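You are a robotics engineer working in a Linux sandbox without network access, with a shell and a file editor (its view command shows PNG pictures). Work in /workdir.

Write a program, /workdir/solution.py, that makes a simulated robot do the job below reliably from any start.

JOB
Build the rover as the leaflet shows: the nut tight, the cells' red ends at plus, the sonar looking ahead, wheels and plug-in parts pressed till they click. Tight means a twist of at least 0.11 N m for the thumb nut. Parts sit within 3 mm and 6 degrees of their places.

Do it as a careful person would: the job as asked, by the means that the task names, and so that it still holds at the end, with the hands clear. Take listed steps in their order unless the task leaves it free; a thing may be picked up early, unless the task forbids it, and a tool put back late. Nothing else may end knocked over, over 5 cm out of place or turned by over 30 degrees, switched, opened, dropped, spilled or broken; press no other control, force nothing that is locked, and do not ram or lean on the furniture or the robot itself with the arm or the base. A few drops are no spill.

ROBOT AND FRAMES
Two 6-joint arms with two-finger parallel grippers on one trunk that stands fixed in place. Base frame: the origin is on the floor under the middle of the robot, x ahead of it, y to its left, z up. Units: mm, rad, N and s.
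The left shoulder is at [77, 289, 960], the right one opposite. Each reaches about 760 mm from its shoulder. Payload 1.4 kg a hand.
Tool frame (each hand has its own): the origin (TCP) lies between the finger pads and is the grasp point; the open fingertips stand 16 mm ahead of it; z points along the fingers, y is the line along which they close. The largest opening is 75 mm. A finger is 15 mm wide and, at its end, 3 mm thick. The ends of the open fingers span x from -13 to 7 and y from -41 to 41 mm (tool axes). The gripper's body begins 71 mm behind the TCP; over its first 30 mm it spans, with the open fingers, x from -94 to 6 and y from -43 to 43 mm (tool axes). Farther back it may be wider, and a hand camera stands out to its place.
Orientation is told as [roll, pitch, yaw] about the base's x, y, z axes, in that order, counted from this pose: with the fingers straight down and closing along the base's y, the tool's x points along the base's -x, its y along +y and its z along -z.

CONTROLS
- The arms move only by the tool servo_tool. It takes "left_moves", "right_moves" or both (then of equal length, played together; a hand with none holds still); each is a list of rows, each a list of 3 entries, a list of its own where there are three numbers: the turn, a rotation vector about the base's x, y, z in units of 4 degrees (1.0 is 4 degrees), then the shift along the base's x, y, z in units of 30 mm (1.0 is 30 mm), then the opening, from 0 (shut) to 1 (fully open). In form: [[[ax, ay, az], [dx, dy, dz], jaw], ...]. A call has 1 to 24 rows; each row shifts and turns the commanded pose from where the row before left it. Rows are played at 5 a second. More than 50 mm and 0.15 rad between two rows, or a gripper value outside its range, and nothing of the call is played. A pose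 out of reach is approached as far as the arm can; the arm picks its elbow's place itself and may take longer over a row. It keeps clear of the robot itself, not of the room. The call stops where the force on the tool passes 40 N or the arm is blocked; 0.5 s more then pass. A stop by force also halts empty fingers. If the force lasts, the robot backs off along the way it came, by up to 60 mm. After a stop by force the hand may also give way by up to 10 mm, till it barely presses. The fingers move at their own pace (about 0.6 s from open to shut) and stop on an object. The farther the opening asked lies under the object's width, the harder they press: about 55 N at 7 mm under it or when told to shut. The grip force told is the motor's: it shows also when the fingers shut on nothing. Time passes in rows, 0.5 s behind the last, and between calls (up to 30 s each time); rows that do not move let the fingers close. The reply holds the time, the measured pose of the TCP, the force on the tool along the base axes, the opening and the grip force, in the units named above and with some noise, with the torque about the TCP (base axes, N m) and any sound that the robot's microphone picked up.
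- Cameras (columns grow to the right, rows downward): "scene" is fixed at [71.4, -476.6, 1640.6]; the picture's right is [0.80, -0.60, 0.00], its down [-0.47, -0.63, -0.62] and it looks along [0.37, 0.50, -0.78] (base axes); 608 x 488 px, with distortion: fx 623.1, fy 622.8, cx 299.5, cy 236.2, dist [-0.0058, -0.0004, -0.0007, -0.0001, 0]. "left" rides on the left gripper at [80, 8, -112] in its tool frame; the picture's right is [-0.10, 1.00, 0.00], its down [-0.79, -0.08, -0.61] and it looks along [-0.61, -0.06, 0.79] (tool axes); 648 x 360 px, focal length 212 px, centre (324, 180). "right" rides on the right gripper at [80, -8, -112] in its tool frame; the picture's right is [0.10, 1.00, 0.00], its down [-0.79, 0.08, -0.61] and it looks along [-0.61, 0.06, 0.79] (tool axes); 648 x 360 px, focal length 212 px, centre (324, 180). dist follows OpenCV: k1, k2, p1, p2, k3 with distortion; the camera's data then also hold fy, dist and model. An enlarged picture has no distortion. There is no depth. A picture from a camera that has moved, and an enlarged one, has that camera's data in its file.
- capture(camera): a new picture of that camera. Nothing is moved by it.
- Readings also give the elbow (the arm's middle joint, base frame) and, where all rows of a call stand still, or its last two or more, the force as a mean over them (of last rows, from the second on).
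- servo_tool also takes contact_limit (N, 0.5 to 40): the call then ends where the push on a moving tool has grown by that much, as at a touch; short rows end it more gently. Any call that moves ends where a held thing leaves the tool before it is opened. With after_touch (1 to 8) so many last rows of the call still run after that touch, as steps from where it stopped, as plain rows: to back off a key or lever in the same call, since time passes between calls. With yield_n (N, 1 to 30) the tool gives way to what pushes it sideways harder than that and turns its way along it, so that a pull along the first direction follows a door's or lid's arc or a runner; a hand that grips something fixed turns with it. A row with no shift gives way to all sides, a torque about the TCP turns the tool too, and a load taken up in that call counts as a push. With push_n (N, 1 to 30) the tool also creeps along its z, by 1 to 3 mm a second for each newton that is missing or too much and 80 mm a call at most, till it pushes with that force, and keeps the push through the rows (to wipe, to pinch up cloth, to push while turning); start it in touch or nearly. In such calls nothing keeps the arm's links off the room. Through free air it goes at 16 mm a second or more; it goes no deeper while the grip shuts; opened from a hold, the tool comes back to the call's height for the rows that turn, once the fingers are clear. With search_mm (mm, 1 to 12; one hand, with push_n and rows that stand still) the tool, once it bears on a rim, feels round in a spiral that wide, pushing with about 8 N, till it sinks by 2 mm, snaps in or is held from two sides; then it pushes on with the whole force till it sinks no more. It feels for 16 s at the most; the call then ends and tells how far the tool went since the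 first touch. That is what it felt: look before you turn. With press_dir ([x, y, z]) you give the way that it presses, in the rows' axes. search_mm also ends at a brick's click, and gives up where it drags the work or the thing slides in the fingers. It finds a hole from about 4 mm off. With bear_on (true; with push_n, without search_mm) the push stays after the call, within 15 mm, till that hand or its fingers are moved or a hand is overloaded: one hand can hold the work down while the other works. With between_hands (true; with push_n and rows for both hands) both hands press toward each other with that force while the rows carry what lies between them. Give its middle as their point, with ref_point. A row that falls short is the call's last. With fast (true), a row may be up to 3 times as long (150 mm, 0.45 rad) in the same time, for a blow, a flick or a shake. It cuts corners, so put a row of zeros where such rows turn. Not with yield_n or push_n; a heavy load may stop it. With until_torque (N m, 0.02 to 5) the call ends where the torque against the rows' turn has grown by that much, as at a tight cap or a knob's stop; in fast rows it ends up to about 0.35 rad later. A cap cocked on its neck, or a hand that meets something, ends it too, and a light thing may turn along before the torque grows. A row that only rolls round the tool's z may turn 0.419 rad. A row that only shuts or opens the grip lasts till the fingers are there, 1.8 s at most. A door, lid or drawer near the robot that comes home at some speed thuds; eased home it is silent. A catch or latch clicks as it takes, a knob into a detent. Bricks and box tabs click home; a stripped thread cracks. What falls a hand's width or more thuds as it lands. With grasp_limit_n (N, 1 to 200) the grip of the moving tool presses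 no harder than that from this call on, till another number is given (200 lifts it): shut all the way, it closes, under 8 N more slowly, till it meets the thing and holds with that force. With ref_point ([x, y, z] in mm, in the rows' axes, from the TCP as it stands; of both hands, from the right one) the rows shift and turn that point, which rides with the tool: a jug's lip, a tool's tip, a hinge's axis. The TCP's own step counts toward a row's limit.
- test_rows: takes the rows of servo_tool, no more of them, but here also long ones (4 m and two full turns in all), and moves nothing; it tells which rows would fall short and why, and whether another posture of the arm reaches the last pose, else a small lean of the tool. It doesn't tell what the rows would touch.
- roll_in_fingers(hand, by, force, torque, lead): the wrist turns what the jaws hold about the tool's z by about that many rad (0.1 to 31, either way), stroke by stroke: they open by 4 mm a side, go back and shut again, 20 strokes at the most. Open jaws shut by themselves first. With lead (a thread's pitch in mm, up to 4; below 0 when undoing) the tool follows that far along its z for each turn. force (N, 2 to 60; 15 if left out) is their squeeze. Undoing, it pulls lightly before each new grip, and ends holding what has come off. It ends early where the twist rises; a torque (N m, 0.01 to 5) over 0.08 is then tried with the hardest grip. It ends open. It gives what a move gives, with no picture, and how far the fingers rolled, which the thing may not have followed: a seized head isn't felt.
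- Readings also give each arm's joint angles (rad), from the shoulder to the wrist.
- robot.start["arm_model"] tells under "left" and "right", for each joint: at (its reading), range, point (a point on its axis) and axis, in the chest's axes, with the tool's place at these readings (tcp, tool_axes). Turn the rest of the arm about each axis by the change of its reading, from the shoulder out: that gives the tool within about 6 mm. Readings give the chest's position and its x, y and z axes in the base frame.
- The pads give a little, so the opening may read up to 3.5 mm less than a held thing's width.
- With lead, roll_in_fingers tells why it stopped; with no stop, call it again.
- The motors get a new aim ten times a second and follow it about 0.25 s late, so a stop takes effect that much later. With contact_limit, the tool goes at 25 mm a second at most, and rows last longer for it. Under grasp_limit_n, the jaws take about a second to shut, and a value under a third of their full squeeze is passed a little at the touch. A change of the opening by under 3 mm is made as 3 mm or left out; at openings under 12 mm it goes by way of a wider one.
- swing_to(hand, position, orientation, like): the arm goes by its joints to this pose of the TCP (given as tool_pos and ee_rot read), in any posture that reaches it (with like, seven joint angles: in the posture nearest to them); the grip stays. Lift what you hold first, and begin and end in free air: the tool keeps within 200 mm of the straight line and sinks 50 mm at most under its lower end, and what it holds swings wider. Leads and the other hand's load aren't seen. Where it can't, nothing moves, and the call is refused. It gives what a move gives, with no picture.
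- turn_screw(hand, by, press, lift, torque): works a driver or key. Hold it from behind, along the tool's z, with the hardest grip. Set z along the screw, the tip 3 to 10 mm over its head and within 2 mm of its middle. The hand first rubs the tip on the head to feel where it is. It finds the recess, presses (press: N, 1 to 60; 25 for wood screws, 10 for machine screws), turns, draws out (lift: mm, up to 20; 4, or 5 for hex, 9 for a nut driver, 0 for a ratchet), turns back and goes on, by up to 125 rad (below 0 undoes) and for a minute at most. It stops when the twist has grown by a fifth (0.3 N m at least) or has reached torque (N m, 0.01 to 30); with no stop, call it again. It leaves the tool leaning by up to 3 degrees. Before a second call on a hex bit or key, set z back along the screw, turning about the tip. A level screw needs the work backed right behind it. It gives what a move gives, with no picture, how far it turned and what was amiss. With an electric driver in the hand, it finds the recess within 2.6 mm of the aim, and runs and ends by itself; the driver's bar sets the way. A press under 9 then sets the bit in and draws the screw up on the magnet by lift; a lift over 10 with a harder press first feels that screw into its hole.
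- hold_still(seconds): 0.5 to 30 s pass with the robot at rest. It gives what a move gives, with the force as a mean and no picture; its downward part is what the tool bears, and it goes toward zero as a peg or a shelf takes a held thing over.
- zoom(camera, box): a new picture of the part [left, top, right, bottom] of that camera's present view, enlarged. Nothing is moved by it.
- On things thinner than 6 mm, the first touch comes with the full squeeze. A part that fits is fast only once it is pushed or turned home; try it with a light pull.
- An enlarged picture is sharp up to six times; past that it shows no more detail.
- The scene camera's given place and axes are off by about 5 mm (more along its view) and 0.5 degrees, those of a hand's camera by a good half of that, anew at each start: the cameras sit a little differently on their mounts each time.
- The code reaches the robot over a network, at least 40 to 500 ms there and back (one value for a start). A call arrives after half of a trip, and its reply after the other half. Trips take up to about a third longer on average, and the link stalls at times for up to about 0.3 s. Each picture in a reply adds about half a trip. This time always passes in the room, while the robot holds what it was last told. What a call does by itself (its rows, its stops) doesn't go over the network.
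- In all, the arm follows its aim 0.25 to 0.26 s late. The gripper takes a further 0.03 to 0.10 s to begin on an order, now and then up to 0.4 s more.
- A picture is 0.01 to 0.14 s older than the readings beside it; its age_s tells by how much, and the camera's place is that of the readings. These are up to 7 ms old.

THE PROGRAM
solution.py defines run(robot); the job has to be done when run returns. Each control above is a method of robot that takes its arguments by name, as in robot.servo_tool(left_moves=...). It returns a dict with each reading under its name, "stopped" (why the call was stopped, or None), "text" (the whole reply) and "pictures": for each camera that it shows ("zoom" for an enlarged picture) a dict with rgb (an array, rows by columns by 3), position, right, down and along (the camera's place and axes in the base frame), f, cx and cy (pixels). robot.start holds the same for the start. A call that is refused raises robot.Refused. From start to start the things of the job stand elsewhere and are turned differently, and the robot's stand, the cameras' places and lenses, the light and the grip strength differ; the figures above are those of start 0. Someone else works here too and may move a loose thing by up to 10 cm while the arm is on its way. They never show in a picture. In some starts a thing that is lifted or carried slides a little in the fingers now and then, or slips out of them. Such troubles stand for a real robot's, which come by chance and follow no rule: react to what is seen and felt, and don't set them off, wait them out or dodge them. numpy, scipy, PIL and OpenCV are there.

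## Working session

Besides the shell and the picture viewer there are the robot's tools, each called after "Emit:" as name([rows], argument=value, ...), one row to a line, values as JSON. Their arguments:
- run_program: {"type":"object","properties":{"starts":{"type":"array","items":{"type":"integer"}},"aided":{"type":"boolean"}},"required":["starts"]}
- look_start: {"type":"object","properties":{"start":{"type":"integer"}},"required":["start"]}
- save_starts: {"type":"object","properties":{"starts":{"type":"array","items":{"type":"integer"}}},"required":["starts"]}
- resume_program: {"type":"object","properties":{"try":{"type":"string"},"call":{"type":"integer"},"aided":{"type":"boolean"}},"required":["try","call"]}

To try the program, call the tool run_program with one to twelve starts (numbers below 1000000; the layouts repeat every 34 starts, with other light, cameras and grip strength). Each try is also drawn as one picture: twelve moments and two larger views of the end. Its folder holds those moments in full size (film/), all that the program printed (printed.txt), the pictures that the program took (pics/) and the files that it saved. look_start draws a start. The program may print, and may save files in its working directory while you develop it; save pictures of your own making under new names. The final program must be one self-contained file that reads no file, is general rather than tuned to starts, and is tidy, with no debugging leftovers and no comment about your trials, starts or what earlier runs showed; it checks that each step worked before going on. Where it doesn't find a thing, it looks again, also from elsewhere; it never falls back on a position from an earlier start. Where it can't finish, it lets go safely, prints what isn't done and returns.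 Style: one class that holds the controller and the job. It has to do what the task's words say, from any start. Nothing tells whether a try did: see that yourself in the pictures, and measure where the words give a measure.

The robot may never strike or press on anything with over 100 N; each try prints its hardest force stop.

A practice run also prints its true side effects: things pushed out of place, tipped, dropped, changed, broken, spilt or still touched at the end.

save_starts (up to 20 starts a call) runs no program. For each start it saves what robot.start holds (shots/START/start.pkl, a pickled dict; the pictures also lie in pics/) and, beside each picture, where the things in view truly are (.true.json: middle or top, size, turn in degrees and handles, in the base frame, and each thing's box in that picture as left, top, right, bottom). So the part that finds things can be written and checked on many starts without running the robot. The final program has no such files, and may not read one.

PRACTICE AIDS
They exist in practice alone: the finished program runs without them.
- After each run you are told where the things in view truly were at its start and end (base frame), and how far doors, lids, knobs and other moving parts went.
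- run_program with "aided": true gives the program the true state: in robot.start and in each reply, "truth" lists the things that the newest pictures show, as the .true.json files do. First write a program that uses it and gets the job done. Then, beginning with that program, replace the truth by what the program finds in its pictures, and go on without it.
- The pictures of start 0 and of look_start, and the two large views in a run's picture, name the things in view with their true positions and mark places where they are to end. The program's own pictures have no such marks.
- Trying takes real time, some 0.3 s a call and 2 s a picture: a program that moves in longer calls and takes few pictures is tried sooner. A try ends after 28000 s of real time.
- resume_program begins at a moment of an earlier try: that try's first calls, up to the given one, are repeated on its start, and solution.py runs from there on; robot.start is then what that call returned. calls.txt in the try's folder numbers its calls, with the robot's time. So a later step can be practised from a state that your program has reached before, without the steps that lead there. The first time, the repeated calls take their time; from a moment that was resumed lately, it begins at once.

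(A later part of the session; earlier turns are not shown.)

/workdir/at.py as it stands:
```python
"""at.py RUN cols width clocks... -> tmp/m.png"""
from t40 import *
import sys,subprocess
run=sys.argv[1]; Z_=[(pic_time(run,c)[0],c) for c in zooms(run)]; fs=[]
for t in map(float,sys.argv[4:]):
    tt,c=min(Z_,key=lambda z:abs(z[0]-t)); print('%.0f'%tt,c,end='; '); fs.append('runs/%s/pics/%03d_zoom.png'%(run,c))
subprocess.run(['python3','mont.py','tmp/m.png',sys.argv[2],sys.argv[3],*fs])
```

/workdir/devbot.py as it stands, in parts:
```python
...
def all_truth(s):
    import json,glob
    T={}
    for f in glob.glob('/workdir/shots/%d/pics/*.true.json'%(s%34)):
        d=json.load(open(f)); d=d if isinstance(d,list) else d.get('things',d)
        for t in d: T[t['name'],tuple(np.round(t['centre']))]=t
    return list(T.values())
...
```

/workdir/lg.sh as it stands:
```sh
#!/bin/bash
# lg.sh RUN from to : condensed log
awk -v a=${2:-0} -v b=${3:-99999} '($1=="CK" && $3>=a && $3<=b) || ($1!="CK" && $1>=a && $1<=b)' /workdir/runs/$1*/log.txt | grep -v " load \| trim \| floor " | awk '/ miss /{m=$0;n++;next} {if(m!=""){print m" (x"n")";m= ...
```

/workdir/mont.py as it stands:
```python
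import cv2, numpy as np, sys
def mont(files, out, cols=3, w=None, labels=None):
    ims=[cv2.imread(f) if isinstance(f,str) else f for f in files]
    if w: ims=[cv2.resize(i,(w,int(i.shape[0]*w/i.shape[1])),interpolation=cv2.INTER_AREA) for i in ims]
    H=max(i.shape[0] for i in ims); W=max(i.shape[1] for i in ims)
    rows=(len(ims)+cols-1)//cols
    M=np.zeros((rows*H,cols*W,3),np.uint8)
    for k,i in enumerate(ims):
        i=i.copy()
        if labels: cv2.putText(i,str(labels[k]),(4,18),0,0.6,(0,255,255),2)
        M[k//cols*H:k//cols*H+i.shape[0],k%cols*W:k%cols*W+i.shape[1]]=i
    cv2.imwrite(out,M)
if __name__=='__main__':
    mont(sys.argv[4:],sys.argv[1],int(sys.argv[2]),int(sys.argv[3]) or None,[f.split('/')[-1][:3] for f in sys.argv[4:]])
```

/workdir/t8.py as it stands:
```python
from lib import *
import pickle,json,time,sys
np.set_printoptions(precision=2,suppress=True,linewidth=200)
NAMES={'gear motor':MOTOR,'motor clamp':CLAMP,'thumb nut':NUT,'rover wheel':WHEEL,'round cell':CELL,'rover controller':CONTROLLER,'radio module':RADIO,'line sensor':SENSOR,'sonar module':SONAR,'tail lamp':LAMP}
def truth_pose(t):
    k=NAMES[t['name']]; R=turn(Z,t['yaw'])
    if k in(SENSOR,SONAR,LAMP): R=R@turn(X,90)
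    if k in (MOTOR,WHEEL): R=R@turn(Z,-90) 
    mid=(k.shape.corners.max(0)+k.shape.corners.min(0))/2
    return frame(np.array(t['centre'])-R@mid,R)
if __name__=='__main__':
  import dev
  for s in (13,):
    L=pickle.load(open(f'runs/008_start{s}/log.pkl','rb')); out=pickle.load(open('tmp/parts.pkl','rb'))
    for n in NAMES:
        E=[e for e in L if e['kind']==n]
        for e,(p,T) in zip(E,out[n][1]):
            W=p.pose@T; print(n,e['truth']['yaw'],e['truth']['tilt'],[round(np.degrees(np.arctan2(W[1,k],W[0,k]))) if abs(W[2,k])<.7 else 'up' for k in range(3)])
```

```bash
cd /workdir; ./lg.sh 069_start26 1880 2400 | grep -v "^[0-9.]* part " | awk '/ bear /{b=b" "$3"/"$5; next} {if(b){print "bear"b; b=""} print}' | cut -c1-170 | head -70; python3 at.py 069_start26 4 400 1950 1957 2070 2075 2120 2147 2200 2345
```

```text
1880.0 plan line sensor right [399. -263.] [48. 42.] 14.0
1899.3 grip 14.0 12.9 [-0.7 0. 0.5 0. -0. -0. ]
1920.1 plan line sensor right SEAT [0. 0.] 14.0
1933.7 grip 14.0 13.3 [-1.3 0. 0.9 0. -0.3 0. ]
1950.6 miss [0.3 0.6 0.3 0.5 -0.2 -0.1] (x5)
1956.6 slid 0.91 [0.7 -0.2 -2. 2.4 7.4 0.1]
1956.6 miss [-0.5 1. -1.8 9. 0.3 -0.5] (x1)
1956.6 force [-1.1 0. 4.8] [373.38 -129.28]
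1980.8 miss [0. 0.2 -7.7 1. 0.7 -0.2] (x7)
1980.8 force [0.5 -0.9 3.9] [372.42 -128.82]
bear 13/[12] 13/[11] 17/[15] 17/[15] 21/[19] 21/[18] 25/[21] 25/[21] 29/[22] 29/[24] 32/[23] 32/[24] 32/[22] 32/[25]
2039.5 inspect line sensor 0.82 238 [-0. 0.2 1.4 -0.5 -0.1 1.9] loose [-0. 1. 2.6] sw -0.11 d 182
CK 1096 2040 press the line sensor home
2043.5 inspect line sensor 0.83 242 [-0.1 0.1 1.4 -0.4 0.3 1.4] loose [-0.1 0.7 2.2] sw -0.10 d 175
bear 13/[11] 13/[13] 17/[17] 17/[15] 21/[19] 21/[19] 25/[22] 25/[21] 29/[20] 29/[21] 33/[20] 33/[21] 34/[20] 34/[19] 34/[19] 34/[20]
2124.5 inspect line sensor 0.83 300 [0.1 0.2 1.1 -0.7 -0.1 -1.3] loose [0.4 -0.1 0.4] sw -0.03 d 201
2124.5 setback the line sensor does not go home
2124.5 recover
CK 1130 2131 mount the line sensor
2130.8 plan line sensor right [399. -267.] [0. 0.] 14.0
2144.7 grip 14.0 13.3 [-0. 0. -0.1 0. 0.4 0. ]
2147.0 slid 0.86 [0.9 0. -1.8 1. 7. -0.1]
2162.9 plan line sensor right SEAT [0. 0.] 14.0
2177.3 grip 14.0 13.3 [0.7 0. -0.7 0. 0.1 0. ]
2194.4 miss [0.7 -0.2 0.5 0.2 -0.7 0. ] (x5)
2200.4 slid 0.89 [0.1 0.1 -0.9 2.4 7.1 0.1]
2200.4 miss [-0.1 -0.2 -7.7 8.7 -0.2 0.1] (x1)
2200.4 force [-2. -0.1 3.3] [370.99 -131.01]
bear 13/[10] 13/[11] 17/[15] 17/[15] 21/[19] 21/[18] 25/[21] 25/[22] 29/[24] 29/[24] 33/[23] 33/[23] 33/[23] 33/[25]
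2259.3 inspect line sensor 0.60 269 [0.3 0.1 1.3 -0.3 -1.6 -1.3] loose [0.3 0.2 1.4] sw -0.06 d 181
CK 1195 2259 press the line sensor home
2265.7 inspect line sensor 0.52 300 [-0.3 -0.6 3.2 1. -0.5 -1.6] loose [-0. -2.1 7.5] sw 0.02 d 166
bear 13/[12] 13/[13] 17/[16] 17/[15] 21/[17] 21/[17] 25/[18] 25/[19] 29/[17] 29/[18] 33/[15] 33/[19] 34/[18] 34/[19] 34/[19] 34/[17]
2347.6 inspect line sensor 0.90 304 [-0.1 -0. 1.5 -0.1 -0.2 -1.6] loose [-0.2 0. 1.5] sw -0.05 d 200
2347.6 setback the line sensor does not go home
2347.6 recover
CK 1228 2354 bring the chassis within reach
2354.1 station [380. -180.] 79.99999999999929 ['line sensor']
2379.0 grip 14.0 19.9 [0.7 0. -2.6 0. 3.3 -0. ]
2382.3 setback the line sensor was missed by the fingers
2382.3 recover
CK 1247 2388 find the line sensor
2392.9 clue line sensor 0.36 [356. -155. 778.] [-0.1 -0.32 -0.94]
2392.9 clue line sensor 0.35 [406. -163. 771.] [0.32 0.91 -0.25]
1951 1125; 1957 1128; 2049 1172; 2049 1172; 2124 1197; 2147 1211; 2200 1247; 2348 1297; 
```

View /workdir/tmp/m.png

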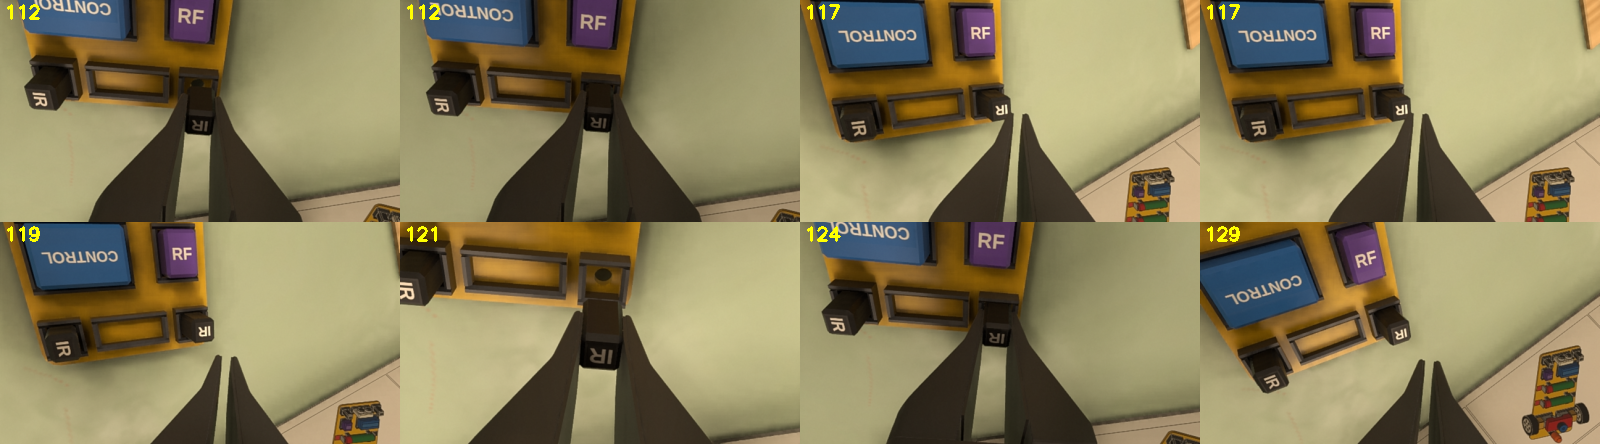

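```bash
cd /workdir; ./lg.sh 069_start26 2400 2900 | grep -v "^[0-9.]* \(part\|clue\) " | awk '/ bear /{b=b" "$3"/"$5; next} {if(b){print "bear"b; b=""} print}' | cut -c1-150 | head -50; cat > /tmp/y.py <<'E'
import sys; sys.path.insert(0,'/workdir')
from devbot import *
for s in range(34):
    ch=[t for t in all_truth(s) if t['name']=='rover chassis'][0]; print('%d:(%.0f,%.0f,%.0f)'%(s,*ch['centre'][:2],ch['yaw']),end=' ')
E
cp /tmp/y.py t50.py; OMP_NUM_THREADS=1 python3 t50.py; cat t14.py
```

```text
2403.4 colour line sensor 185 0.0
2403.4 colour line sensor 157 0.04
2414.4 colour line sensor 365 0.08
2425.1 colour line sensor 261 0.24
2464.5 colour line sensor 330 0.11
2503.8 colour line sensor 346 0.27
CK 1324 2504 bring the chassis within reach
2503.8 station [368.84 -132.44] 73.16430800574132 []
CK 1324 2504 mount the line sensor
2521.3 ends [129.7 0. ]
2535.5 slide line sensor right [489. -126. 770.] [-18. 68. 0.] [0. 0. -1.]
2558.9 setback the line sensor is not where it was slid
2558.9 recover
CK 1348 2568 find the line sensor
2574.2 colour line sensor 394 0.0
2584.4 colour line sensor 375 0.27
CK 1362 2584 mount the line sensor
2596.3 ends [141.5 0. ]
2611.5 slide line sensor right [474. -91. 770.] [-0. 70. 0.] [0. 0. -1.]
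2634.5 setback the line sensor is not where it was slid
2634.5 recover
CK 1384 2642 find the line sensor
2652.6 colour line sensor 249 0.13
2667.6 colour line sensor 374 0.08
2667.6 colour line sensor 395 0.0
2677.1 colour line sensor 293 0.15
2718.5 colour line sensor 283 0.35
CK 1436 2718 bring the chassis within reach
2718.5 station [365.12 -115.39] 82.02057540420293 []
CK 1436 2718 mount the line sensor
2731.6 ends [-107.3 0. ]
2747.9 slide line sensor right [480. -97. 770.] [-0. 70. 0.] [0. 0. -1.]
2770.9 plan line sensor right SEAT [6. 6.] 14.0
2777.7 setback the line sensor has been moved
2777.7 recover
CK 1481 2820 bring the chassis within reach
2820.2 station [380. -190.] 80.00000000000001 ['line sensor']
CK 1497 2870 mount the line sensor
2870.5 plan line sensor right SEAT [12. 12.] 14.0
2876.5 setback the line sensor is not where it was
2876.5 recover
CK 1505 2885 find the line sensor
2893.9 colour line sensor 292 0.0
0:(507,52,-86) 1:(449,46,-91) 2:(505,75,-92) 3:(501,201,81) 4:(442,56,-80) 5:(435,-28,178) 6:(406,-12,-91) 7:(432,97,-86) 8:(422,-41,-86) 9:(388,-113,-90) 10:(391,89,-80) 11:(400,99,-79) 12:(488,56,-95) 13:(383,-10,-90) 14:(339,-85,-100) 15:(388,70,-87) 16:(364,-132,-80) 17:(389,-5,-94) 18:(343,-136,-83) 19:(388,87,-90) 20:(495,9,-96) 21:(459,-4,-111) 22:(392,-53,-91) 23:(470,80,-98) 24:(447,131,-98) 25:(434,59,-91) 26:(458,-83,109) 27:(403,-76,-88) 28:(403,-137,-75) 29:(369,-121,-95) 30:(455,-149,88) 31:(448,-33,176) 32:(453,-16,-92) 33:(488,-32,-104) from devbot import *
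import pickle,time,sys
class R:
    start=pickle.load(open('shots/0/start.pkl','rb'))
for s in map(int,sys.argv[1:]):
    t0=time.time(); b=Dev(R); from_truth(b,all_truth(s)); b.bare[cells_of(np.array([250,0]))[0]:cells_of(np.array([720,0]))[0],150:650]=True; b.bare&=b.ground<1
    path,W=b.plan_station(); b.keep_clear(path); out=['%d %s %d'%(s,path[-1][:2,3],np.degrees(np.arctan2(path[-1][1,0],path[-1][0,0])))]
    try:
        for p in W: m=b.plan(p,[]); p.pose=m.goal if m else p.pose; out.append('-'+p.kind.name[-4:])
        arm,hold,pp=b.plan_drag(path); out.append('drag %s %d/%d'%(arm.side[0],len(pp),len(path)))
    except Setback as e: out.append(str(e).upper())
    b.chassis=path[-1]; b.keep_clear([b.chassis])
    for k in LEAFLET_ORDER:
        for p in sorted([p for p in b.parts if p.kind is k],key=lambda p:p.pose[0,3]):
            seats=[x for x in k.seats if not any(q.seat is not None and q.kind is k and apart(q.seat,x)[0]<5 for q in b.parts)]; o=k.name[-3:]+':'; t=time.time()
            if k is WHEEL: seats=[x@frame(axes=turn(X,d)) for x in seats for d in (0,-15,15)]
            try:
                for _ in range(6):
                    m=b.plan(p,seats)
                    if not m: raise Setback()
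                    o+=m.arm.side[0]
                    if m.seating:
                        p.seat=min(k.seats,key=lambda l:apart(l,inverse(b.chassis)@m.goal)[0]); o+='%d'%m.hold.tilts[1] if m.hold.tilts[1]>12 else ''
                        if k.push:
                            st=b.strength(m.arm,solve(m.arm,m.goal@m.hold.pose)[0],m.goal[:3,3],-Z)[0]; o+='<%d>'%st if st<35 else ''
                        break
                    p.pose=m.goal; p.floor=0.
            except Setback: o+='FAIL'; p.seat=min(k.seats,key=lambda l:apart(l,seats[0])[0])
            if len(o)>5: out.append(o+('(%.0fs)'%(time.time()-t) if time.time()-t>8 else ''))
        if k is NUT:
            try: b.plan_strokes(p); out.append('[%d %d]'%(b.facts[1],b.facts[3]))
            except Setback: out.append('NOSTROKE')
        if k is WHEEL:
            try: out.append(str([int(b.strength(a,solve(a,b.pose_of(w)@h)[0],b.pose_of(w)[:3,3],-b.pose_of(w)[:3,0])[0]) for a,w,h in b.plan_squeeze([p for p in b.parts if p.kind is k])]))
            except Setback: out.append('NOSQUEEZE')
    print(*out,'%.0fs'%(time.time()-t0),flush=True)
```

```bash
cd /workdir
ls runs/069_start26/v2[3-8]*.jpg | sed 's/.*\///' | tr '\n' ' '; python3 mont.py tmp/m.png 4 400 runs/069_start26/v2367_part.jpg runs/069_start26/v237[0-9]_part.jpg runs/069_start26/v25[0-6][0-9]_part.jpg runs/069_start26/v26[0-3][0-9]_part.jpg runs/069_start26/v27[3-7][0-9]_part.jpg 2>&1 | tail -1; sed -n 110,194p src/g_see.py
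```

```text
v2347_inspect.jpg v2359_part.jpg v2366_part.jpg v2392_line_sensor_0.35.jpg v2392_line_sensor_0.36.jpg v2403_line_sensor_0.71.jpg v2403_line_sensor_0.89.jpg v2414_line_sensor_0.43.jpg v2414_line_sensor_0.77.jpg v2425_line_sensor_0.35.jpg v2425_line_sensor_0.68.jpg v2434_line_sensor_0.14.jpg v2434_line_sensor_0.36.jpg v2444_line_sensor_0.23.jpg v2444_line_sensor_0.36.jpg v2444_line_sensor_0.38.jpg v2444_line_sensor_0.39.jpg v2444_line_sensor_0.47.jpg v2444_line_sensor_0.60.jpg v2444_line_sensor_0.70.jpg v2464_line_sensor_0.18.jpg v2464_line_sensor_0.65.jpg v2503_line_sensor_0.34.jpg v2503_line_sensor_0.45.jpg v2503_line_sensor_0.54.jpg v2503_line_sensor_0.87.jpg v2521_part.jpg v2535_part.jpg v2558_part.jpg v2574_line_sensor_0.36.jpg v2574_line_sensor_0.67.jpg v2584_line_sensor_0.06.jpg v2584_line_sensor_0.16.jpg v2584_line_sensor_0.21.jpg v2584_line_sensor_0.38.jpg v2584_line_sensor_0.55.jpg v2584_line_sensor_0.87.jpg v2596_part.jpg v2611_part.jpg v2634_part.jpg v2652_line_sensor_0.39.jpg v2652_line_sensor_0.76.jpg v2667_line_sensor_0.72.jpg v2667_line_sensor_0.87.jpg v2677_line_sensor_0.46.jpg v2677_line_sensor_0.84.jpg v2693_line_sensor_0.50.jpg v2701_line_sensor_0.34.jpg v2701_line_sensor_0.37.jpg v2701_line_sensor_0.52.jpg v2718_line_sensor_0.43.jpg v2718_line_sensor_0.66.jpg v2731_part.jpg v2747_part.jpg v2770_part.jpg v2777_part.jpg v2876_part.jpg v2893_line_sensor_0.22.jpg v2893_line_sensor_0.66.jpg AttributeError: 'NoneType' object has no attribute 'shape'
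        arm = pic.arm

        def residual():
            self.place_camera(pic)
            pose, slopes_ = pic.pose @ seen.local, np.zeros((6, len(self.learnt)))
            slopes_[:, arm.joint_slots] = jacobian(arm, pic.joints, pose[:3, 3]) @ bends(arm, pic.motors, pic.trend)
            slopes_[:, arm.mount_slots] = swayed(pic.tool[:3, :3], pose[:3, 3] - pic.pose[:3, 3])
            slopes_[:, arm.base_slots] = swayed(np.eye(3), pose[:3, 3] - carry(arm.base, arm.root))
            slopes_[:, CHASSIS_SLOTS] = -np.eye(6)[:, [0, 1, 2, 5]]
            return gap(pose, self.resting_chassis()), slopes_

        both, wobble = np.kron(np.eye(2), pic.pose[:3, :3]), 0.0012 * jacobian(arm, pic.joints, seen.pose[:3, 3])
        noise = both @ np.linalg.inv(seen.weight / 2 + spread(50, 20)) @ both.T + wobble @ wobble.T
        noise += np.linalg.inv(spread(0.2, 0.05))
        if not self.update(residual, noise):
            self.loosen_chassis(100, 60)
            self.update(residual, noise)
        self.place_camera(pic)
        self.chassis = pic.pose @ seen.local

    def see_chassis(self, pic, mm=3.0, degrees=1.0):
        others = self.scenery(pic, CHASSIS)
        seen = self.match(pic, CHASSIS, self.chassis, others, mm, degrees, seek=2.5 * mm,
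                          turns=3 * np.arange(-(degrees // 2), degrees // 2 + 1))
        if seen.score > 0.6 and seen.count > 150:
            self.learn_from_chassis(pic, seen)
            return True
        return False

    def sight_chassis(self, arm, point, mm=3.0, degrees=1.0, span=130):
        """Look at the chassis round a point; gives the picture."""
        for more in (1, 3):
            pic = self.photo(arm, point, span * more ** 0.5)
            if self.see_chassis(pic, mm * more, degrees * more):
                return pic
        raise Setback("the chassis is not where it was")

    def viewpoints(self, arm, target, near, far, count=4000):
        """Joint angles and camera poses, drawn at random, from which a point is seen clear of the fingers."""
        draw = self.random.uniform
        axes = Rotation.from_euler("ZYX", draw((-180, -50, -20), (180, 50, 20), (count, 3)), degrees=True).as_matrix() @ DOWN
        mount = self.mount(arm)
        sight = np.einsum("nij,nj->ni", axes @ mount[:3, :3], unit(draw((-0.3, -0.55, 1), (0.3, -0.3, 1), (count, 3))))
        tools = np.tile(np.eye(4), (count, 1, 1))
        tools[:, :3, :3], tools[:, :3, 3] = axes, target - sight * draw(near, far, (count, 1)) - axes @ mount[:3, 3]
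        angles, room = self.feasible(arm, tools)
        good = (room > 0.2) & (sight[:, 2] < -0.3) & (tools[:, 0, 3] > 230) & (np.abs(angles[:, 0]) < 1.15)
        good[good] = headroom(grown(self.heights(), 20), tools[good], np.vstack(hand_points(FULL_OPENING))) > 30
        return angles[good], tools[good] @ mount

    def look_from(self, target, near, far, merit):
        """Bring a camera to where it sees a target from the way, of those it can, that has the most merit; gives the arm."""
        options = []
        for arm in self.arms:
            angles, cameras = self.viewpoints(arm, target, near, far)
            marks = (merit(unit(cameras[:, :3, 3] - target)) - 0.06 * np.abs(angles - self.joints(arm)).max(axis=1)
                     - np.linalg.norm(cameras[:, :3, 3] - target, axis=1) / 2000)
            options += [(marks.max(), arm, angles[marks.argmax()])] if len(marks) else []
        if not options:
            raise Setback("a place on the table cannot be looked at")
        _, arm, angles = max(options, key=lambda option: option[0])
        self.travel(arm, angles, 3)
        return arm

    def look_down(self, target):
        return self.look_from(target, 170, 420, lambda ways: ways[:, 2])

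    def calibrate(self, arm, views=6):
        """Look at the chassis in postures that differ in every joint."""
        taken, seen = [], 0
        for _ in range(views + 4):
            angles, cameras = self.viewpoints(arm, self.chassis[:3, 3], 220, 420)
            steep = unit(cameras[:, :3, 3] - self.chassis[:3, 3])[:, 2] > 0.55
            novelty = np.min([np.linalg.norm((angles - old) * (1, 1.5, 1, 1.5, 1.5, 0.6), axis=1) for old in taken]
                             or [-np.linalg.norm(angles - FOLDED, axis=1)], axis=0)
            taken.append(angles[np.argmax(np.minimum(novelty, 1.2) + 9 * steep - 0.2 * np.abs(angles - self.joints(arm)).max(axis=1))])
            self.travel(arm, taken[-1], 3)
            rough = np.sqrt(self.doubt[arm.joint_slots, arm.joint_slots][3, 3]) * 400 + 3
            pic = self.photo(arm, self.chassis[:3, 3], 260)
            if self.see_chassis(pic, rough, rough / 4):
                seen += 1
                self.learn_tint(pic)
            if seen == views:
                break
        return seen >= 3
```

```bash
cd /workdir; R=runs/069_start26; python3 mont.py tmp/m.png 4 400 $R/v2359_part.jpg $R/v2366_part.jpg $R/v2403_line_sensor_0.89.jpg $R/v2425_line_sensor_0.68.jpg $R/v2503_line_sensor_0.87.jpg $R/v2521_part.jpg $R/v2535_part.jpg $R/v2558_part.jpg $R/v2584_line_sensor_0.87.jpg $R/v2634_part.jpg $R/v2747_part.jpg $R/v2777_part.jpg; cat src/g_survey.py; awk '$1>2354 && $1<2383' $R/log.txt | grep -v trim
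```

```text
    # ------------------------------------------------------------ finding things

    def overlook(self, arm, ahead, aside):
        """Go to a high pose from which the table is seen round a place."""
        side = np.sign(arm.root[1])
        tilt = np.clip((ahead - 360) / 6, 5, 35)
        place = (270 + 2 * tilt, side * np.clip(side * aside, 20, 460), self.table() + 335)
        self.travel(arm, solve(arm, frame(place, turn(Y, -tilt) @ DOWN))[0], 3)

    def spot_chassis(self, arm):
        """Look for the yellow deck in all that a hand's camera sees."""
        pic = self.snap(arm, np.r_[0, 0, arm.lens.size])
        red, yellow, _ = np.moveaxis(tints(pic), -1, 0)
        for points, area in blobs(pic, (yellow > 0.85) & (red > 0.05) & (red < 0.5), self.table() + DECK, 16)[:3]:
            if area < 2500 or not 200 < np.median(points[:, 0]) < 800:
                continue
            middle, (first, second), degrees = cv2.minAreaRect(points[:, :2].astype(np.float32))
            close = self.photo(arm, np.r_[middle, self.table()], 300)
            for heading in degrees + 90 * (first > second) + np.array([0, 180]):
                before = self.chassis, self.learnt.copy()
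                self.expect_chassis(middle, heading)
                if self.see_chassis(close, 25, 9):
                    return True
                self.chassis, self.learnt = before
        return False

    def find_chassis(self):
        for ahead, aside in ((480, 100), (480, -100), (400, 250), (400, -250), (560, 200), (560, -200)):
            arm = self.arms[aside < 0]
            self.overlook(arm, ahead, aside)
            if self.spot_chassis(arm):
                return
        raise Setback("the chassis is nowhere to be seen")

    def learn_tint(self, pic):
        """The table's colour in this camera, from beside the chassis."""
        uv = self.random.uniform(0, 1, (20000, 2)) * pic.size
        beyond = (np.abs(carry(inverse(self.chassis), on_plane(pic, uv, self.table()))[:, :2]) - (50, 122)).max(axis=1)
        u, v = uv[(beyond > 10) & (beyond < 70)].astype(int).T
        samples = tints(pic)[v, u]
        pic.arm.table_tint = commonest_tint(samples, np.median(samples, axis=0))

    def size_up(self, pic, kind, place, ups, leaning=False):
        """The best fit of a kind of part that rests near a place with one of the axes up."""
        others, tries = self.scenery(pic), []
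        leans = [np.zeros(3), X, Y, -X, -Y][:5 if leaning else 1]
        for up, lean in itertools.product(ups, leans):
            ways = len(variants(kind, lying(kind, up, place, 0)))
            for heading in np.arange(0, 360 / ways, 15):
                pose = nudged(lying(kind, up, place, heading), np.r_[4 * Z * lean.any(), 0.35 * lean])
                tries.append((*slide(pic, kind.shape, inverse(pic.pose) @ pose, others, 0.4 * kind.size.max() + 6, 1.0), pose))
        fits = []
        for local, _, pose in sorted(tries, key=lambda tried: -tried[1])[:10 if leaning else 4]:
            pose[:3, 3] = on_plane(pic, pixels(pic, local[:3, 3]), pose[2, 3])
            fits.append(self.match(pic, kind.shape, pose, others, *((5, 12) if leaning else ((10, 10, 2.5), (0.7, 0.7, 12)))))
        return max(fits, key=lambda seen: seen.score)

    def convinces(self, pic, kind, seen, share=0.15):
        """Whether a fit shows a whole part, with its outline and, as a shadow has not, a share of its colour."""
        if seen.score < kind.likeness + 0.08 or not within(pic, pixels(pic, carry(seen.local, kind.shape.corners)), 3).all():
            return False
        points = carry(seen.local, self.random.uniform(-0.45, 0.45, (400, 3)) * kind.size)
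        paints = cast([(kind.shape, seen.local), *self.scenery(pic)], np.zeros(3), unit(points))[1]
        u, v = pixels(pic, points[paints == PAINT[kind.paint]]).astype(int).clip(0, pic.size - 1).T
        self.tell("colour", kind.name, len(u), round(painted(pic, kind.paint)[v, u].sum() / max(1, len(u)), 2))
        return painted(pic, kind.paint)[v, u].sum() >= share * len(u)

    def clues(self, pic, kind):
        """Places on the table, not taken by known things, that show about as much of a kind's colour as it has."""
        places, table, wood = [], painted(pic, "table"), painted(pic, "wood")
        areas = np.prod(kind.size) / kind.size
        ring = np.array([turn(Z, a)[0] for a in range(0, 360, 15)]) * (0.6 * kind.size.max() + 8)
        for points, area in blobs(pic, painted(pic, kind.paint), self.table() + np.median(kind.size) / 2, 3):
            place = points.mean(axis=0)
            local = carry(inverse(pic.pose), np.vstack([place, place + ring]))
            uv = pixels(pic, local[1:])
            u, v = uv[within(pic, uv, 0)].astype(int).T
            if (0.15 * areas.min() < area < 1.3 * np.linalg.norm(areas) and 200 < place[0] < 800
                    and np.linalg.norm(local[0]) < 650 and (table | wood)[v, u].sum() > 5
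                    and np.isinf(cast(self.scenery(pic), np.zeros(3), unit(local[:1]))[0][0])):
                places.append(np.r_[place[:2], self.table() + BOARD * (wood[v, u].sum() > table[v, u].sum() / (1 + 2 * (kind is CELL)))])
        return places

    def missing(self):
        return [kind for kind in SEARCH_ORDER if sum(part.kind is kind for part in self.parts) < len(kind.seats)]

    def add_part(self, kind, pose, floor):
        """Note a part that is found. A wheel's faces look the same, so a lost one is taken to have turned or tipped the least."""
        axis, moved = self.lost_wheel[:3, 0], (pose - self.lost_wheel)[:3, 3]
        if kind is WHEEL and pose[:3, 0] @ (axis - Z * np.tanh(moved @ axis / 10)) < 0:
            pose = pose @ frame(axes=HALF_TURN)
        self.parts.append(Part(kind, tidied(kind, pose), floor))

    def note_rest(self):
        """Wheels stand in frames beside the cells, with the face that belongs outward toward the cells' red ends."""
        wheels, cells = ([part for part in self.parts if part.kind is kind and part.seat is None] for kind in (WHEEL, CELL))
        for wheel, cell in itertools.product(wheels, cells):
            along = wheel.pose[:3, 0] @ cell.pose[:3, 0]
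            if abs(along) > 0.9 and apart(wheel.pose, cell.pose)[0] < 105 and not wheel.ends_told:
                wheel.pose, wheel.ends_told = wheel.pose @ frame(axes=turn(Z, 180 * (along < 0))), True
                for part in [wheel] + [cell for cell in cells if apart(wheel.pose, cell.pose)[0] < 105]:
                    part.pose, part.floor = laid_flat(part.kind, part.pose, self.table() + BOARD), BOARD
                stamp(self.frames, WHEEL_FRAME, frame((*wheel.pose[:2, 3], BOARD), wheel.pose[:3, :3]))

    def gather(self, pic, any_way):
        """Take a closer look at whatever in a picture could be a missing part."""
        for kind in self.missing():
            for place in self.clues(pic, kind):
                if kind not in self.missing() or any(np.linalg.norm(self.pose_of(part)[:2, 3] - place[:2]) < 12 for part in self.parts):
                    continue
                close = self.photo(pic.arm, place + 8 * Z, 70 + kind.size.max())
                for ups, leaning in ((kind.rests[:1], False), (kind.rests[1:], False), (kind.rests[:2], True))[:1 + 2 * any_way]:
                    seen = self.size_up(close, kind, place, ups, leaning)
                    self.tell("clue", kind, close, seen)
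                    if self.convinces(close, kind, seen, 0.5 if leaning else 0.15):
                        self.add_part(kind, seen.pose, None if leaning else place[2] - self.table())
                        break

    def oddities(self, pic, kind):
        """The pixels of the chassis that show no deck where it should be bare, or a kind's colour where nothing has it."""
        uv = 3 * np.indices(pic.size // 3).T + 1.5
        paints = cast(self.scenery(pic), np.zeros(3), rays_at(pic, uv).reshape(-1, 3))[1].reshape(uv.shape[:2])
        unlike = np.abs(PALETTE - PALETTE[PAINT[kind.paint]]).max(axis=1) > 50
        unlike[[PAINT["table"], PAINT["finger"], PAINT["unsure"]]] = False
        deck, other = (cv2.resize(cv2.erode(mask.astype(np.uint8), np.ones((3, 3))), pic.size, interpolation=cv2.INTER_NEAREST) > 0
                       for mask in (paints == PAINT["deck"], unlike[paints]))
        return (deck & ~painted(pic, "gold")) | (other & painted(pic, kind.paint))

    def gather_strays(self, arm):
        """Find the missing parts that have come to lie on the chassis."""
        pic = self.sight_chassis(arm, self.chassis[:3, 3], 4, 2, 220)
        for kind in self.missing():
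            height = self.table() + DECK + 3
            for points, area in blobs(pic, self.oddities(pic, kind), height + np.median(kind.size) / 2, 4)[:2]:
                if kind in self.missing() and area > 0.2 * np.prod(kind.size) / kind.size.max():
                    place = np.r_[points.mean(axis=0)[:2], height]
                    close = self.sight_chassis(arm, place, span=80 + kind.size.max())
                    seen = self.size_up(close, kind, place, kind.rests, leaning=True)
                    self.tell("clue", kind, close, seen)
                    if self.convinces(close, kind, seen, 0.55):
                        self.add_part(kind, seen.pose, None)

    def scan(self, arm, any_way=False):
        """Note the bare table and the wheel rest, and find missing parts, in what a camera sees beyond its fingers."""
        (width, height), places = arm.lens.size, MAP_PLACES + self.table() * Z
        for left in (0, 0.45 * width):
            pic = self.snap(arm, (left, 0, left + 0.55 * width, 0.55 * height))
            local = carry(inverse(pic.pose), places)
            uv = pixels(pic, local)
            shown = within(pic, uv, 1) & (local[..., 2] > 50) & (np.linalg.norm(local, axis=-1) < 800)
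            on_deck = carry(inverse(self.chassis), on_plane(pic, uv[shown], self.table() + DECK / 2))
            shown[shown] = (np.abs(on_deck[:, :2]) > (62, 135)).any(axis=1)
            u, v = uv[shown].astype(int).T
            for paint, known in (("table", self.bare), ("wood", self.wood)):
                known[shown] |= cv2.morphologyEx(painted(pic, paint).astype(np.uint8), cv2.MORPH_OPEN, np.ones((5, 5)))[v, u] > 0
            self.gather(pic, any_way)

    def chart(self):
        """Guess how high all else stands: the wider a patch that is not seen to be flat, the higher."""
        self.note_rest()
        known = np.zeros(MAP_SHAPE, np.float32)
        for body, pose in [(CHASSIS, self.chassis)] + [(part.kind.shape, self.pose_of(part)) for part in self.parts]:
            stamp(known, body, pose)
        self.bare = joined(self.bare | (grown(known, 16) > 0), [self.chassis[:3, 3]])
        board = cv2.morphologyEx(self.wood.astype(np.uint8), cv2.MORPH_OPEN, np.ones((4, 4)))
        board = cv2.morphologyEx(board, cv2.MORPH_CLOSE, np.ones((25, 25))) > 0
        self.board |= joined(board, [part.pose[:3, 3] for part in self.parts if part.floor == BOARD and part.seat is None])
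        behind = np.maximum.accumulate(self.bare, axis=0) | (MAP_PLACES[..., 0] > 500)
        width = cv2.distanceTransform((behind & ~self.bare & ~(self.board & self.wood)).astype(np.uint8), cv2.DIST_L2, 3) * CELL_MM
        cone = np.minimum(3.5 * np.maximum(width - 3, 0), np.where(MAP_PLACES[..., 0] > 480, 300, 100))
        self.ground = np.max([cone, BOARD * self.board, self.frames], axis=0).astype(np.float32)
        self.bare &= ~self.board

    def survey(self):
        ahead, aside = self.chassis[:2, 3]
        for arm in self.arms[::-1]:
            for farther, wider in ((60, 90), (-70, 270)):
                self.overlook(arm, ahead + farther, aside + wider * np.sign(arm.root[1]))
                self.scan(arm)
        self.chart()
2354.1 station [ 380. -180.] 79.99999999999929 ['line sensor']
2359.9 part line sensor 0.81 283 [-1.3 -0.2 -0.1  2.3 11.4 -1.8] sw -0.04
2366.2 part line sensor 0.52 284 [ 1.2  2.5 -0.1  2.7  4.9 -0.5] sw 0.00
2379.0 grip 14.0 19.9 [ 0.7  0.  -2.6  0.   3.3 -0. ]
2382.3 setback the line sensor was missed by the fingers
2382.3 recover
```

View /workdir/tmp/m.png

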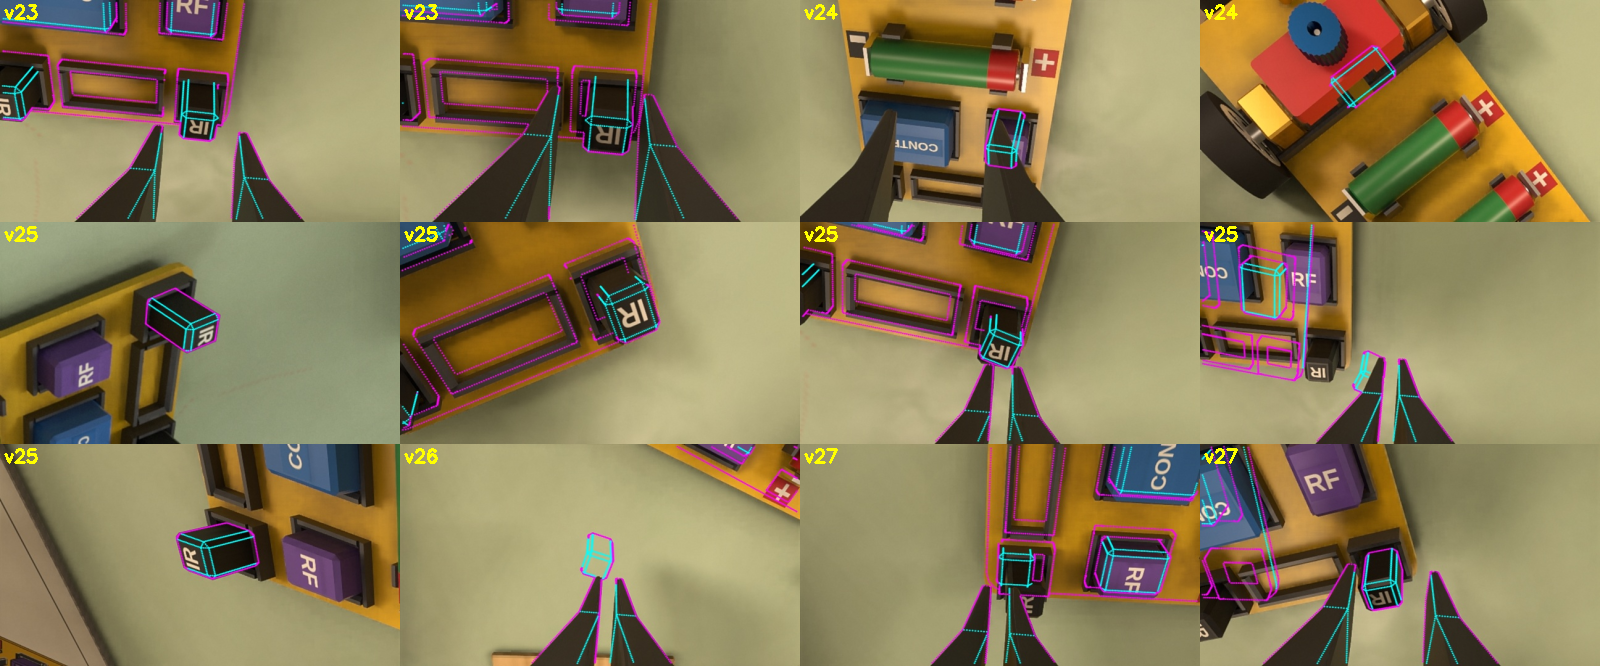

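```bash
cd /workdir; cat src/d_wtints.py; R=runs/069_start26; python3 mont.py tmp/m.png 4 400 $R/v2403_line_sensor_0.71.jpg $R/v2414_line_sensor_0.77.jpg $R/v2444_line_sensor_0.70.jpg $R/v2464_line_sensor_0.65.jpg $R/v2574_line_sensor_0.67.jpg $R/v2652_line_sensor_0.76.jpg $R/v2667_line_sensor_0.87.jpg $R/v2677_line_sensor_0.84.jpg; sed -n 1,58p src/c_models.py
```

```text
# How each paint differs from the table in red over green and yellow over blue, the leeway, and its range of brightness.
TINTS = {
    "table": (0.0, 0.0, 0.06, -1.1, 0.5), "wood": (0.27, 0.32, 0.13, -1.2, 0.4), "black": (0.11, -0.06, 0.09, -4, -0.6),
    "cream": (0.13, -0.02, 0.085, -0.6, 1), "gold": (0.35, 1.0, 0.42, -1.3, 1), "red": (1.05, 0.45, 0.42, -2, 1),
    "orange": (0.85, 1.05, 0.4, -1.5, 1), "green": (-0.55, 0.1, 0.28, -2, 1), "blue": (-0.38, -0.72, 0.3, -1.6, 1),
    "sky": (-0.72, -1.0, 0.36, -1.8, 1), "purple": (0.26, -0.5, 0.23, -1.6, 1),
}


def tints(pic):
    """Red over green, yellow over blue, and brightness, as logarithms."""
    level = np.log(cv2.GaussianBlur(pic.rgb, (0, 0), 1.0) + 6)
    return level @ np.float32([[1, 0.5, 1 / 3], [-1, 0.5, 1 / 3], [0, -1, 1 / 3]])


def commonest_tint(samples, start):
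    for radius in (0.09, 0.06, 0.04, 0.04):
        near = samples[np.linalg.norm(samples[:, :2] - start[:2], axis=1) < radius]
        start = np.median(near, axis=0) if len(near) > 50 else start
    return start


def painted(pic, paint):
    """Which pixels have a paint's colour."""
    if not hasattr(pic, "tints"):
        pic.tints = tints(pic)
        pic.tints -= commonest_tint(pic.tints[::4, ::4].reshape(-1, 3), pic.arm.table_tint).astype(np.float32)
    red, yellow, leeway, dark, bright = TINTS[paint]
    level = pic.tints[..., 2]
    return (np.hypot(pic.tints[..., 0] - red, pic.tints[..., 1] - yellow) < leeway) & (level > dark) & (level < bright)


def on_plane(pic, uv, height):
    """Where the rays through pixels meet a level plane."""
    rays = rays_at(pic, uv) @ pic.pose[:3, :3].T
    return pic.pose[:3, 3] + rays * (height - pic.pose[2, 3]) / np.minimum(rays[..., 2:], -1e-3)


def blobs(pic, mask, height, bridge_mm):
    """The patches of a mask, largest first, each as its points on a level plane and the area that it shows in mm²."""
    n = 2 * round(bridge_mm * pic.f / (pic.pose[2, 3] - height) / 2) + 1
    mask = cv2.morphologyEx(mask.astype(np.uint8), cv2.MORPH_OPEN, np.ones((2, 2), np.uint8))
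    count, labels, stats, _ = cv2.connectedComponentsWithStats(cv2.morphologyEx(mask, cv2.MORPH_CLOSE, np.ones((n, n), np.uint8)))
    found = []
    for k in 1 + np.flatnonzero(stats[1:, cv2.CC_STAT_AREA] >= 10):
        uv = np.argwhere(labels == k)[:, ::-1] + 0.5
        points = on_plane(pic, uv, height)
        depth = carry(inverse(pic.pose), points)[:, 2]
        found.append((points, np.sum((depth / pic.f) ** 2 * rays_at(pic, uv)[:, 2])))
    return sorted(found, key=lambda blob: -blob[1])

# ---------------------------------------------------------------- the kit

DECK, AXLE, PEG, FRONT, MIDDLE, CELL_ROWS = 12.0, 69.5, 109.5, -106.5, -65.5, (19.5, -22.5)
BOARD = 6.0


def chassis_solids():
    """The chassis: x toward the plus marks, y toward the tail, z up from the table."""
    solids = [(plate(100, 245, 8.3, DECK - 4, DECK), "deck"),
              (lathe([(2.5, DECK), (2.5, 49.5), (1, 52)], (0, AXLE, 0), sides=12), "unsure"),
              (lathe([(3, DECK), (3, 20.5), (1.5, 23)], (0, PEG, 0), sides=12), "unsure")]
    rims = socket((-20, MIDDLE), 44.6, 28.6, 5) + socket((31, MIDDLE), 18.6, 24.6, 5) + socket((0, FRONT), 36.6, 12.6, 6)
    for s in (-1, 1):
        rims += socket((27 * s, AXLE), 38.6, 20.6, 5.5) + socket((37 * s, FRONT), 14.6, 14.6, 7.5)
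        for y in CELL_ROWS:
            rims += [wall((24 * s, y), 1, inner, 7.8, 10.4) for inner in (-9.3, 9.3)]
            solids.append((wall((0, y), 0, 33.2 * s, 14, 14), "unsure"))
            solids.append((block((10.6, 14, 0.1), (42.9 * s, y, DECK)), "red" if s > 0 else "black"))
    return solids + [(rim, "rim") for rim in rims]


def wall(centre, axis, inner, length, height):
    """A wall on the deck whose face, with a lead-in at its top, lies at inner along the axis from the centre."""
    section = [(0, 0), (3, 0), (3, height), (1.5, height), (0, height - 2)]
    points = np.array([(inner + np.sign(inner) * d, s * length / 2, z) for d, z in section for s in (-1, 1)])
    return points[:, [axis, 1 - axis, 2]] + (*centre, DECK)


def socket(centre, width, length, height):
    return [wall(centre, axis, s * inner / 2, other + 6, height)
            for axis, inner, other in ((0, width, length), (1, length, width)) for s in (-1, 1)]


def spins(axis, count):
    return [turn(axis, 360 * k / count) for k in range(count)]


def part_kind(name, solids, size, paint, seats, alike, rests, rim=0.0, grips=(1,), table_grips=(0, 1, 2), depth=6.0,
              round_about=None, travel=None, bite=2.3, push=0, likeness=0.5, lean=25):
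    """A kind of part, with z up when it is mounted and its origin in the middle of the box that the fingers take.

    alike are the turns that leave it the same, rests the axes that can be up when it lies on the table, and rim is
    how far its seat reaches up its sides. It is held along one of grips for mounting, else along one of table_grips,
    with the fingertips up to depth past its middle, and clicks home under a push of about so many newtons.
    """
    return SimpleNamespace(name=name, shape=shape(solids, 0.6), size=np.array(size, float), paint=paint, seats=seats,
                           alike=alike, rests=rests, rim=rim, grips=grips, table_grips=table_grips, depth=depth,
                           round_about=round_about, travel=travel or rim, bite=bite, push=push, likeness=likeness, lean=lean)


CHASSIS = shape(chassis_solids())
WHEEL_FRAME = SimpleNamespace(bodies=[block((26, 52, 16))])
HALF_TURN = turn(Z, 180)

MOTOR = part_kind(
    "gear motor",
    [(block((24, 20, 20), (-7, 0, 0), 2), "steel"), (block((14, 20, 20), (12, 0, 0), 1), "gold"),
```

View /workdir/tmp/m.png

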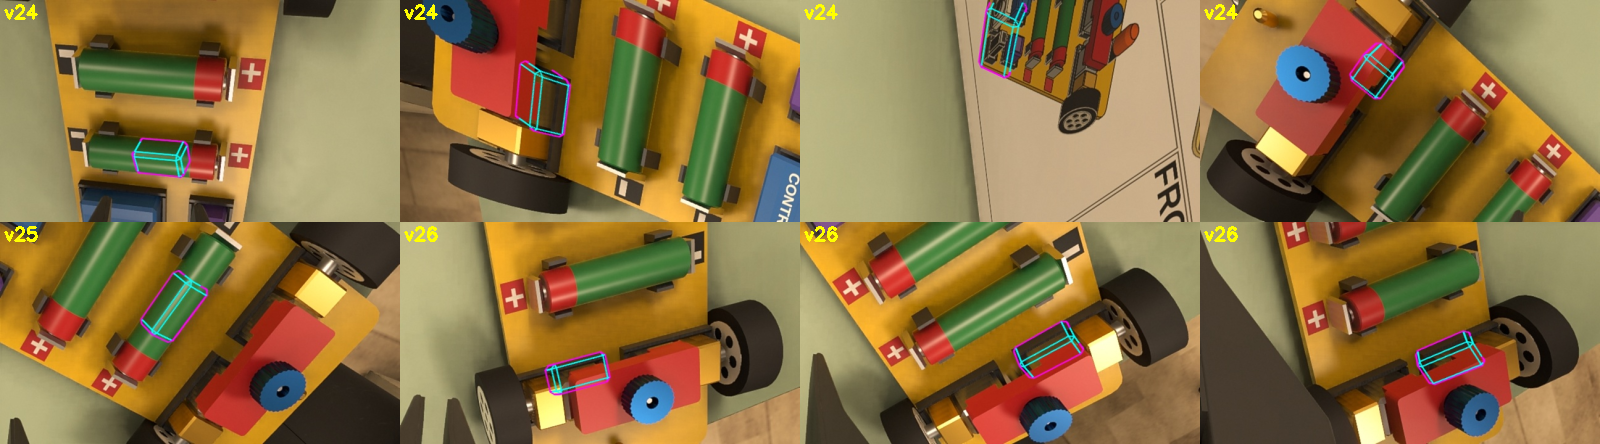

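```bash
cd /workdir; ./lg.sh 069_start17 1860 2040 | grep -v " bear " | cut -c1-110 | head -30; ./lg.sh 069_start10 2060 2130 | head -16; head -c 1500 runs/069_start12/calls.txt | head -30 | tr '\n' ';'; ls runs/069_start12/m0[01]*; python3 mont.py tmp/m.png 3 520 $(ls runs/069_start12/pics/*zoom.png | head -6)
```

```text
1864.9 part controller 0.92 635 [-0.5 -9. -0.3 -0. -0. 3.4] sw 0.03
1891.8 part controller 0.56 515 [2.5 0.8 -0.4 0.3 -0.1 0.5] sw -0.06
1891.8 slide controller left [194. 77. 755.] [35. -61. 0.] [-0.47 0.17 -0.87]
1906.1 part controller 0.74 438 [-3.3 9. 0.4 -0.3 0. -5.3] sw -0.06
1906.1 setback the controller cannot be taken as it was seen to lie
1906.1 recover
CK 987 1924 find the controller
1928.6 clue controller 0.87 [226. 27. 747.] [0. 0. 1.]
1928.6 colour controller 400 0.76
CK 992 1929 mount the controller
1943.0 part controller 0.72 634 [0. -0.5 -0.7 -0.2 -0.1 0.1] sw -0.00
1943.0 slide controller left [226. 26. 755.] [18. -68. 0.] [-0.38 -0.32 -0.87]
1956.8 part controller 0.84 627 [-8.2 14.4 0.1 0.1 -0. -0.5] sw -0.02
1956.8 plan controller left SEAT [6. 6.] 44.0
1962.7 part controller 0.84 639 [0.3 -0.9 0.3 0.4 -0. -0.1] sw -0.05
1969.1 part controller 0.75 639 [-0.6 0.6 -0.1 0.2 0.1 -0. ] sw -0.09
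1971.9 grip 44.0 42.9 [-0.2 0. 0.5 -0. 0.1 -0. ]
1995.6 miss [0.1 -0.7 -3.3 -1.2 0.2 0.1] (x5)
1995.6 force [-0.5 1.5 6.4] [375.93 70.03]
2030.0 heard snap
2030.0 PLAIN 29
CK 1037 2036 mount the radio
2035.8 plan radio right SEAT [0. 0.] 24.0
2064.2 setback the line sensor does not go in
2064.2 recover
2082.5 part line sensor 0.16 361 [-8.9 -3.7 -0. 0.1 -0. -7.1] sw 0.01
2082.5 setback the line sensor is not where it was put
2082.5 recover
CK 1178 2089 find the line sensor
2093.3 clue line sensor 0.93 [334. -20. 747.] [-0. 1. -0.]
2093.3 colour line sensor 400 0.89
CK 1183 2093 bring the chassis within reach
2093.3 station [374.4 133.22] -89.8057935987811 []
CK 1183 2093 mount the line sensor
2099.1 part line sensor 0.76 407 [0.2 -1.2 0.1 -0.1 0.1 -0.2] sw -0.01
2099.1 ends [15.6 0. ]
2099.1 plan line sensor right [335. 3.] [48. 42.] 14.0
2111.7 part line sensor 0.90 357 [1.5 0.7 0. 0.1 -0.1 0.1] sw -0.02
2119.8 part line sensor 0.70 323 [-0.2 0. -1. -0.3 0.1 -0.4] sw -0.00
1 1.0 s swing_to;2 2.0 s swing_to;3 3.2 s swing_to;4 5.7 s servo_tool;5 6.8 s swing_to;6 11.1 s servo_tool;7 11.5 s zoom;8 12.8 s swing_to;9 16.5 s servo_tool;10 17.6 s swing_to;11 22.0 s servo_tool;12 22.3 s zoom;13 22.9 s zoom;14 25.9 s swing_to;15 29.7 s servo_tool;16 30.8 s swing_to;17 34.1 s servo_tool;18 34.5 s zoom;19 35.8 s swing_to;20 38.6 s servo_tool;21 39.8 s swing_to;22 43.0 s servo_tool;23 43.5 s zoom;24 44.1 s zoom;25 47.1 s swing_to;26 49.8 s servo_tool;27 50.9 s swing_to;28 54.6 s servo_tool;29 55.0 s zoom;30 56.3 s swing_to;runs/069_start12/m0022.0_see_chassis.pkl
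runs/069_start12/m0043.0_see_chassis.pkl
runs/069_start12/m0064.3_see_chassis.pkl
runs/069_start12/m0089.8_see_chassis.pkl
runs/069_start12/m0110.3_see_chassis.pkl
runs/069_start12/m0131.9_see_chassis.pkl
runs/069_start12/m0157.2_see_chassis.pkl
```

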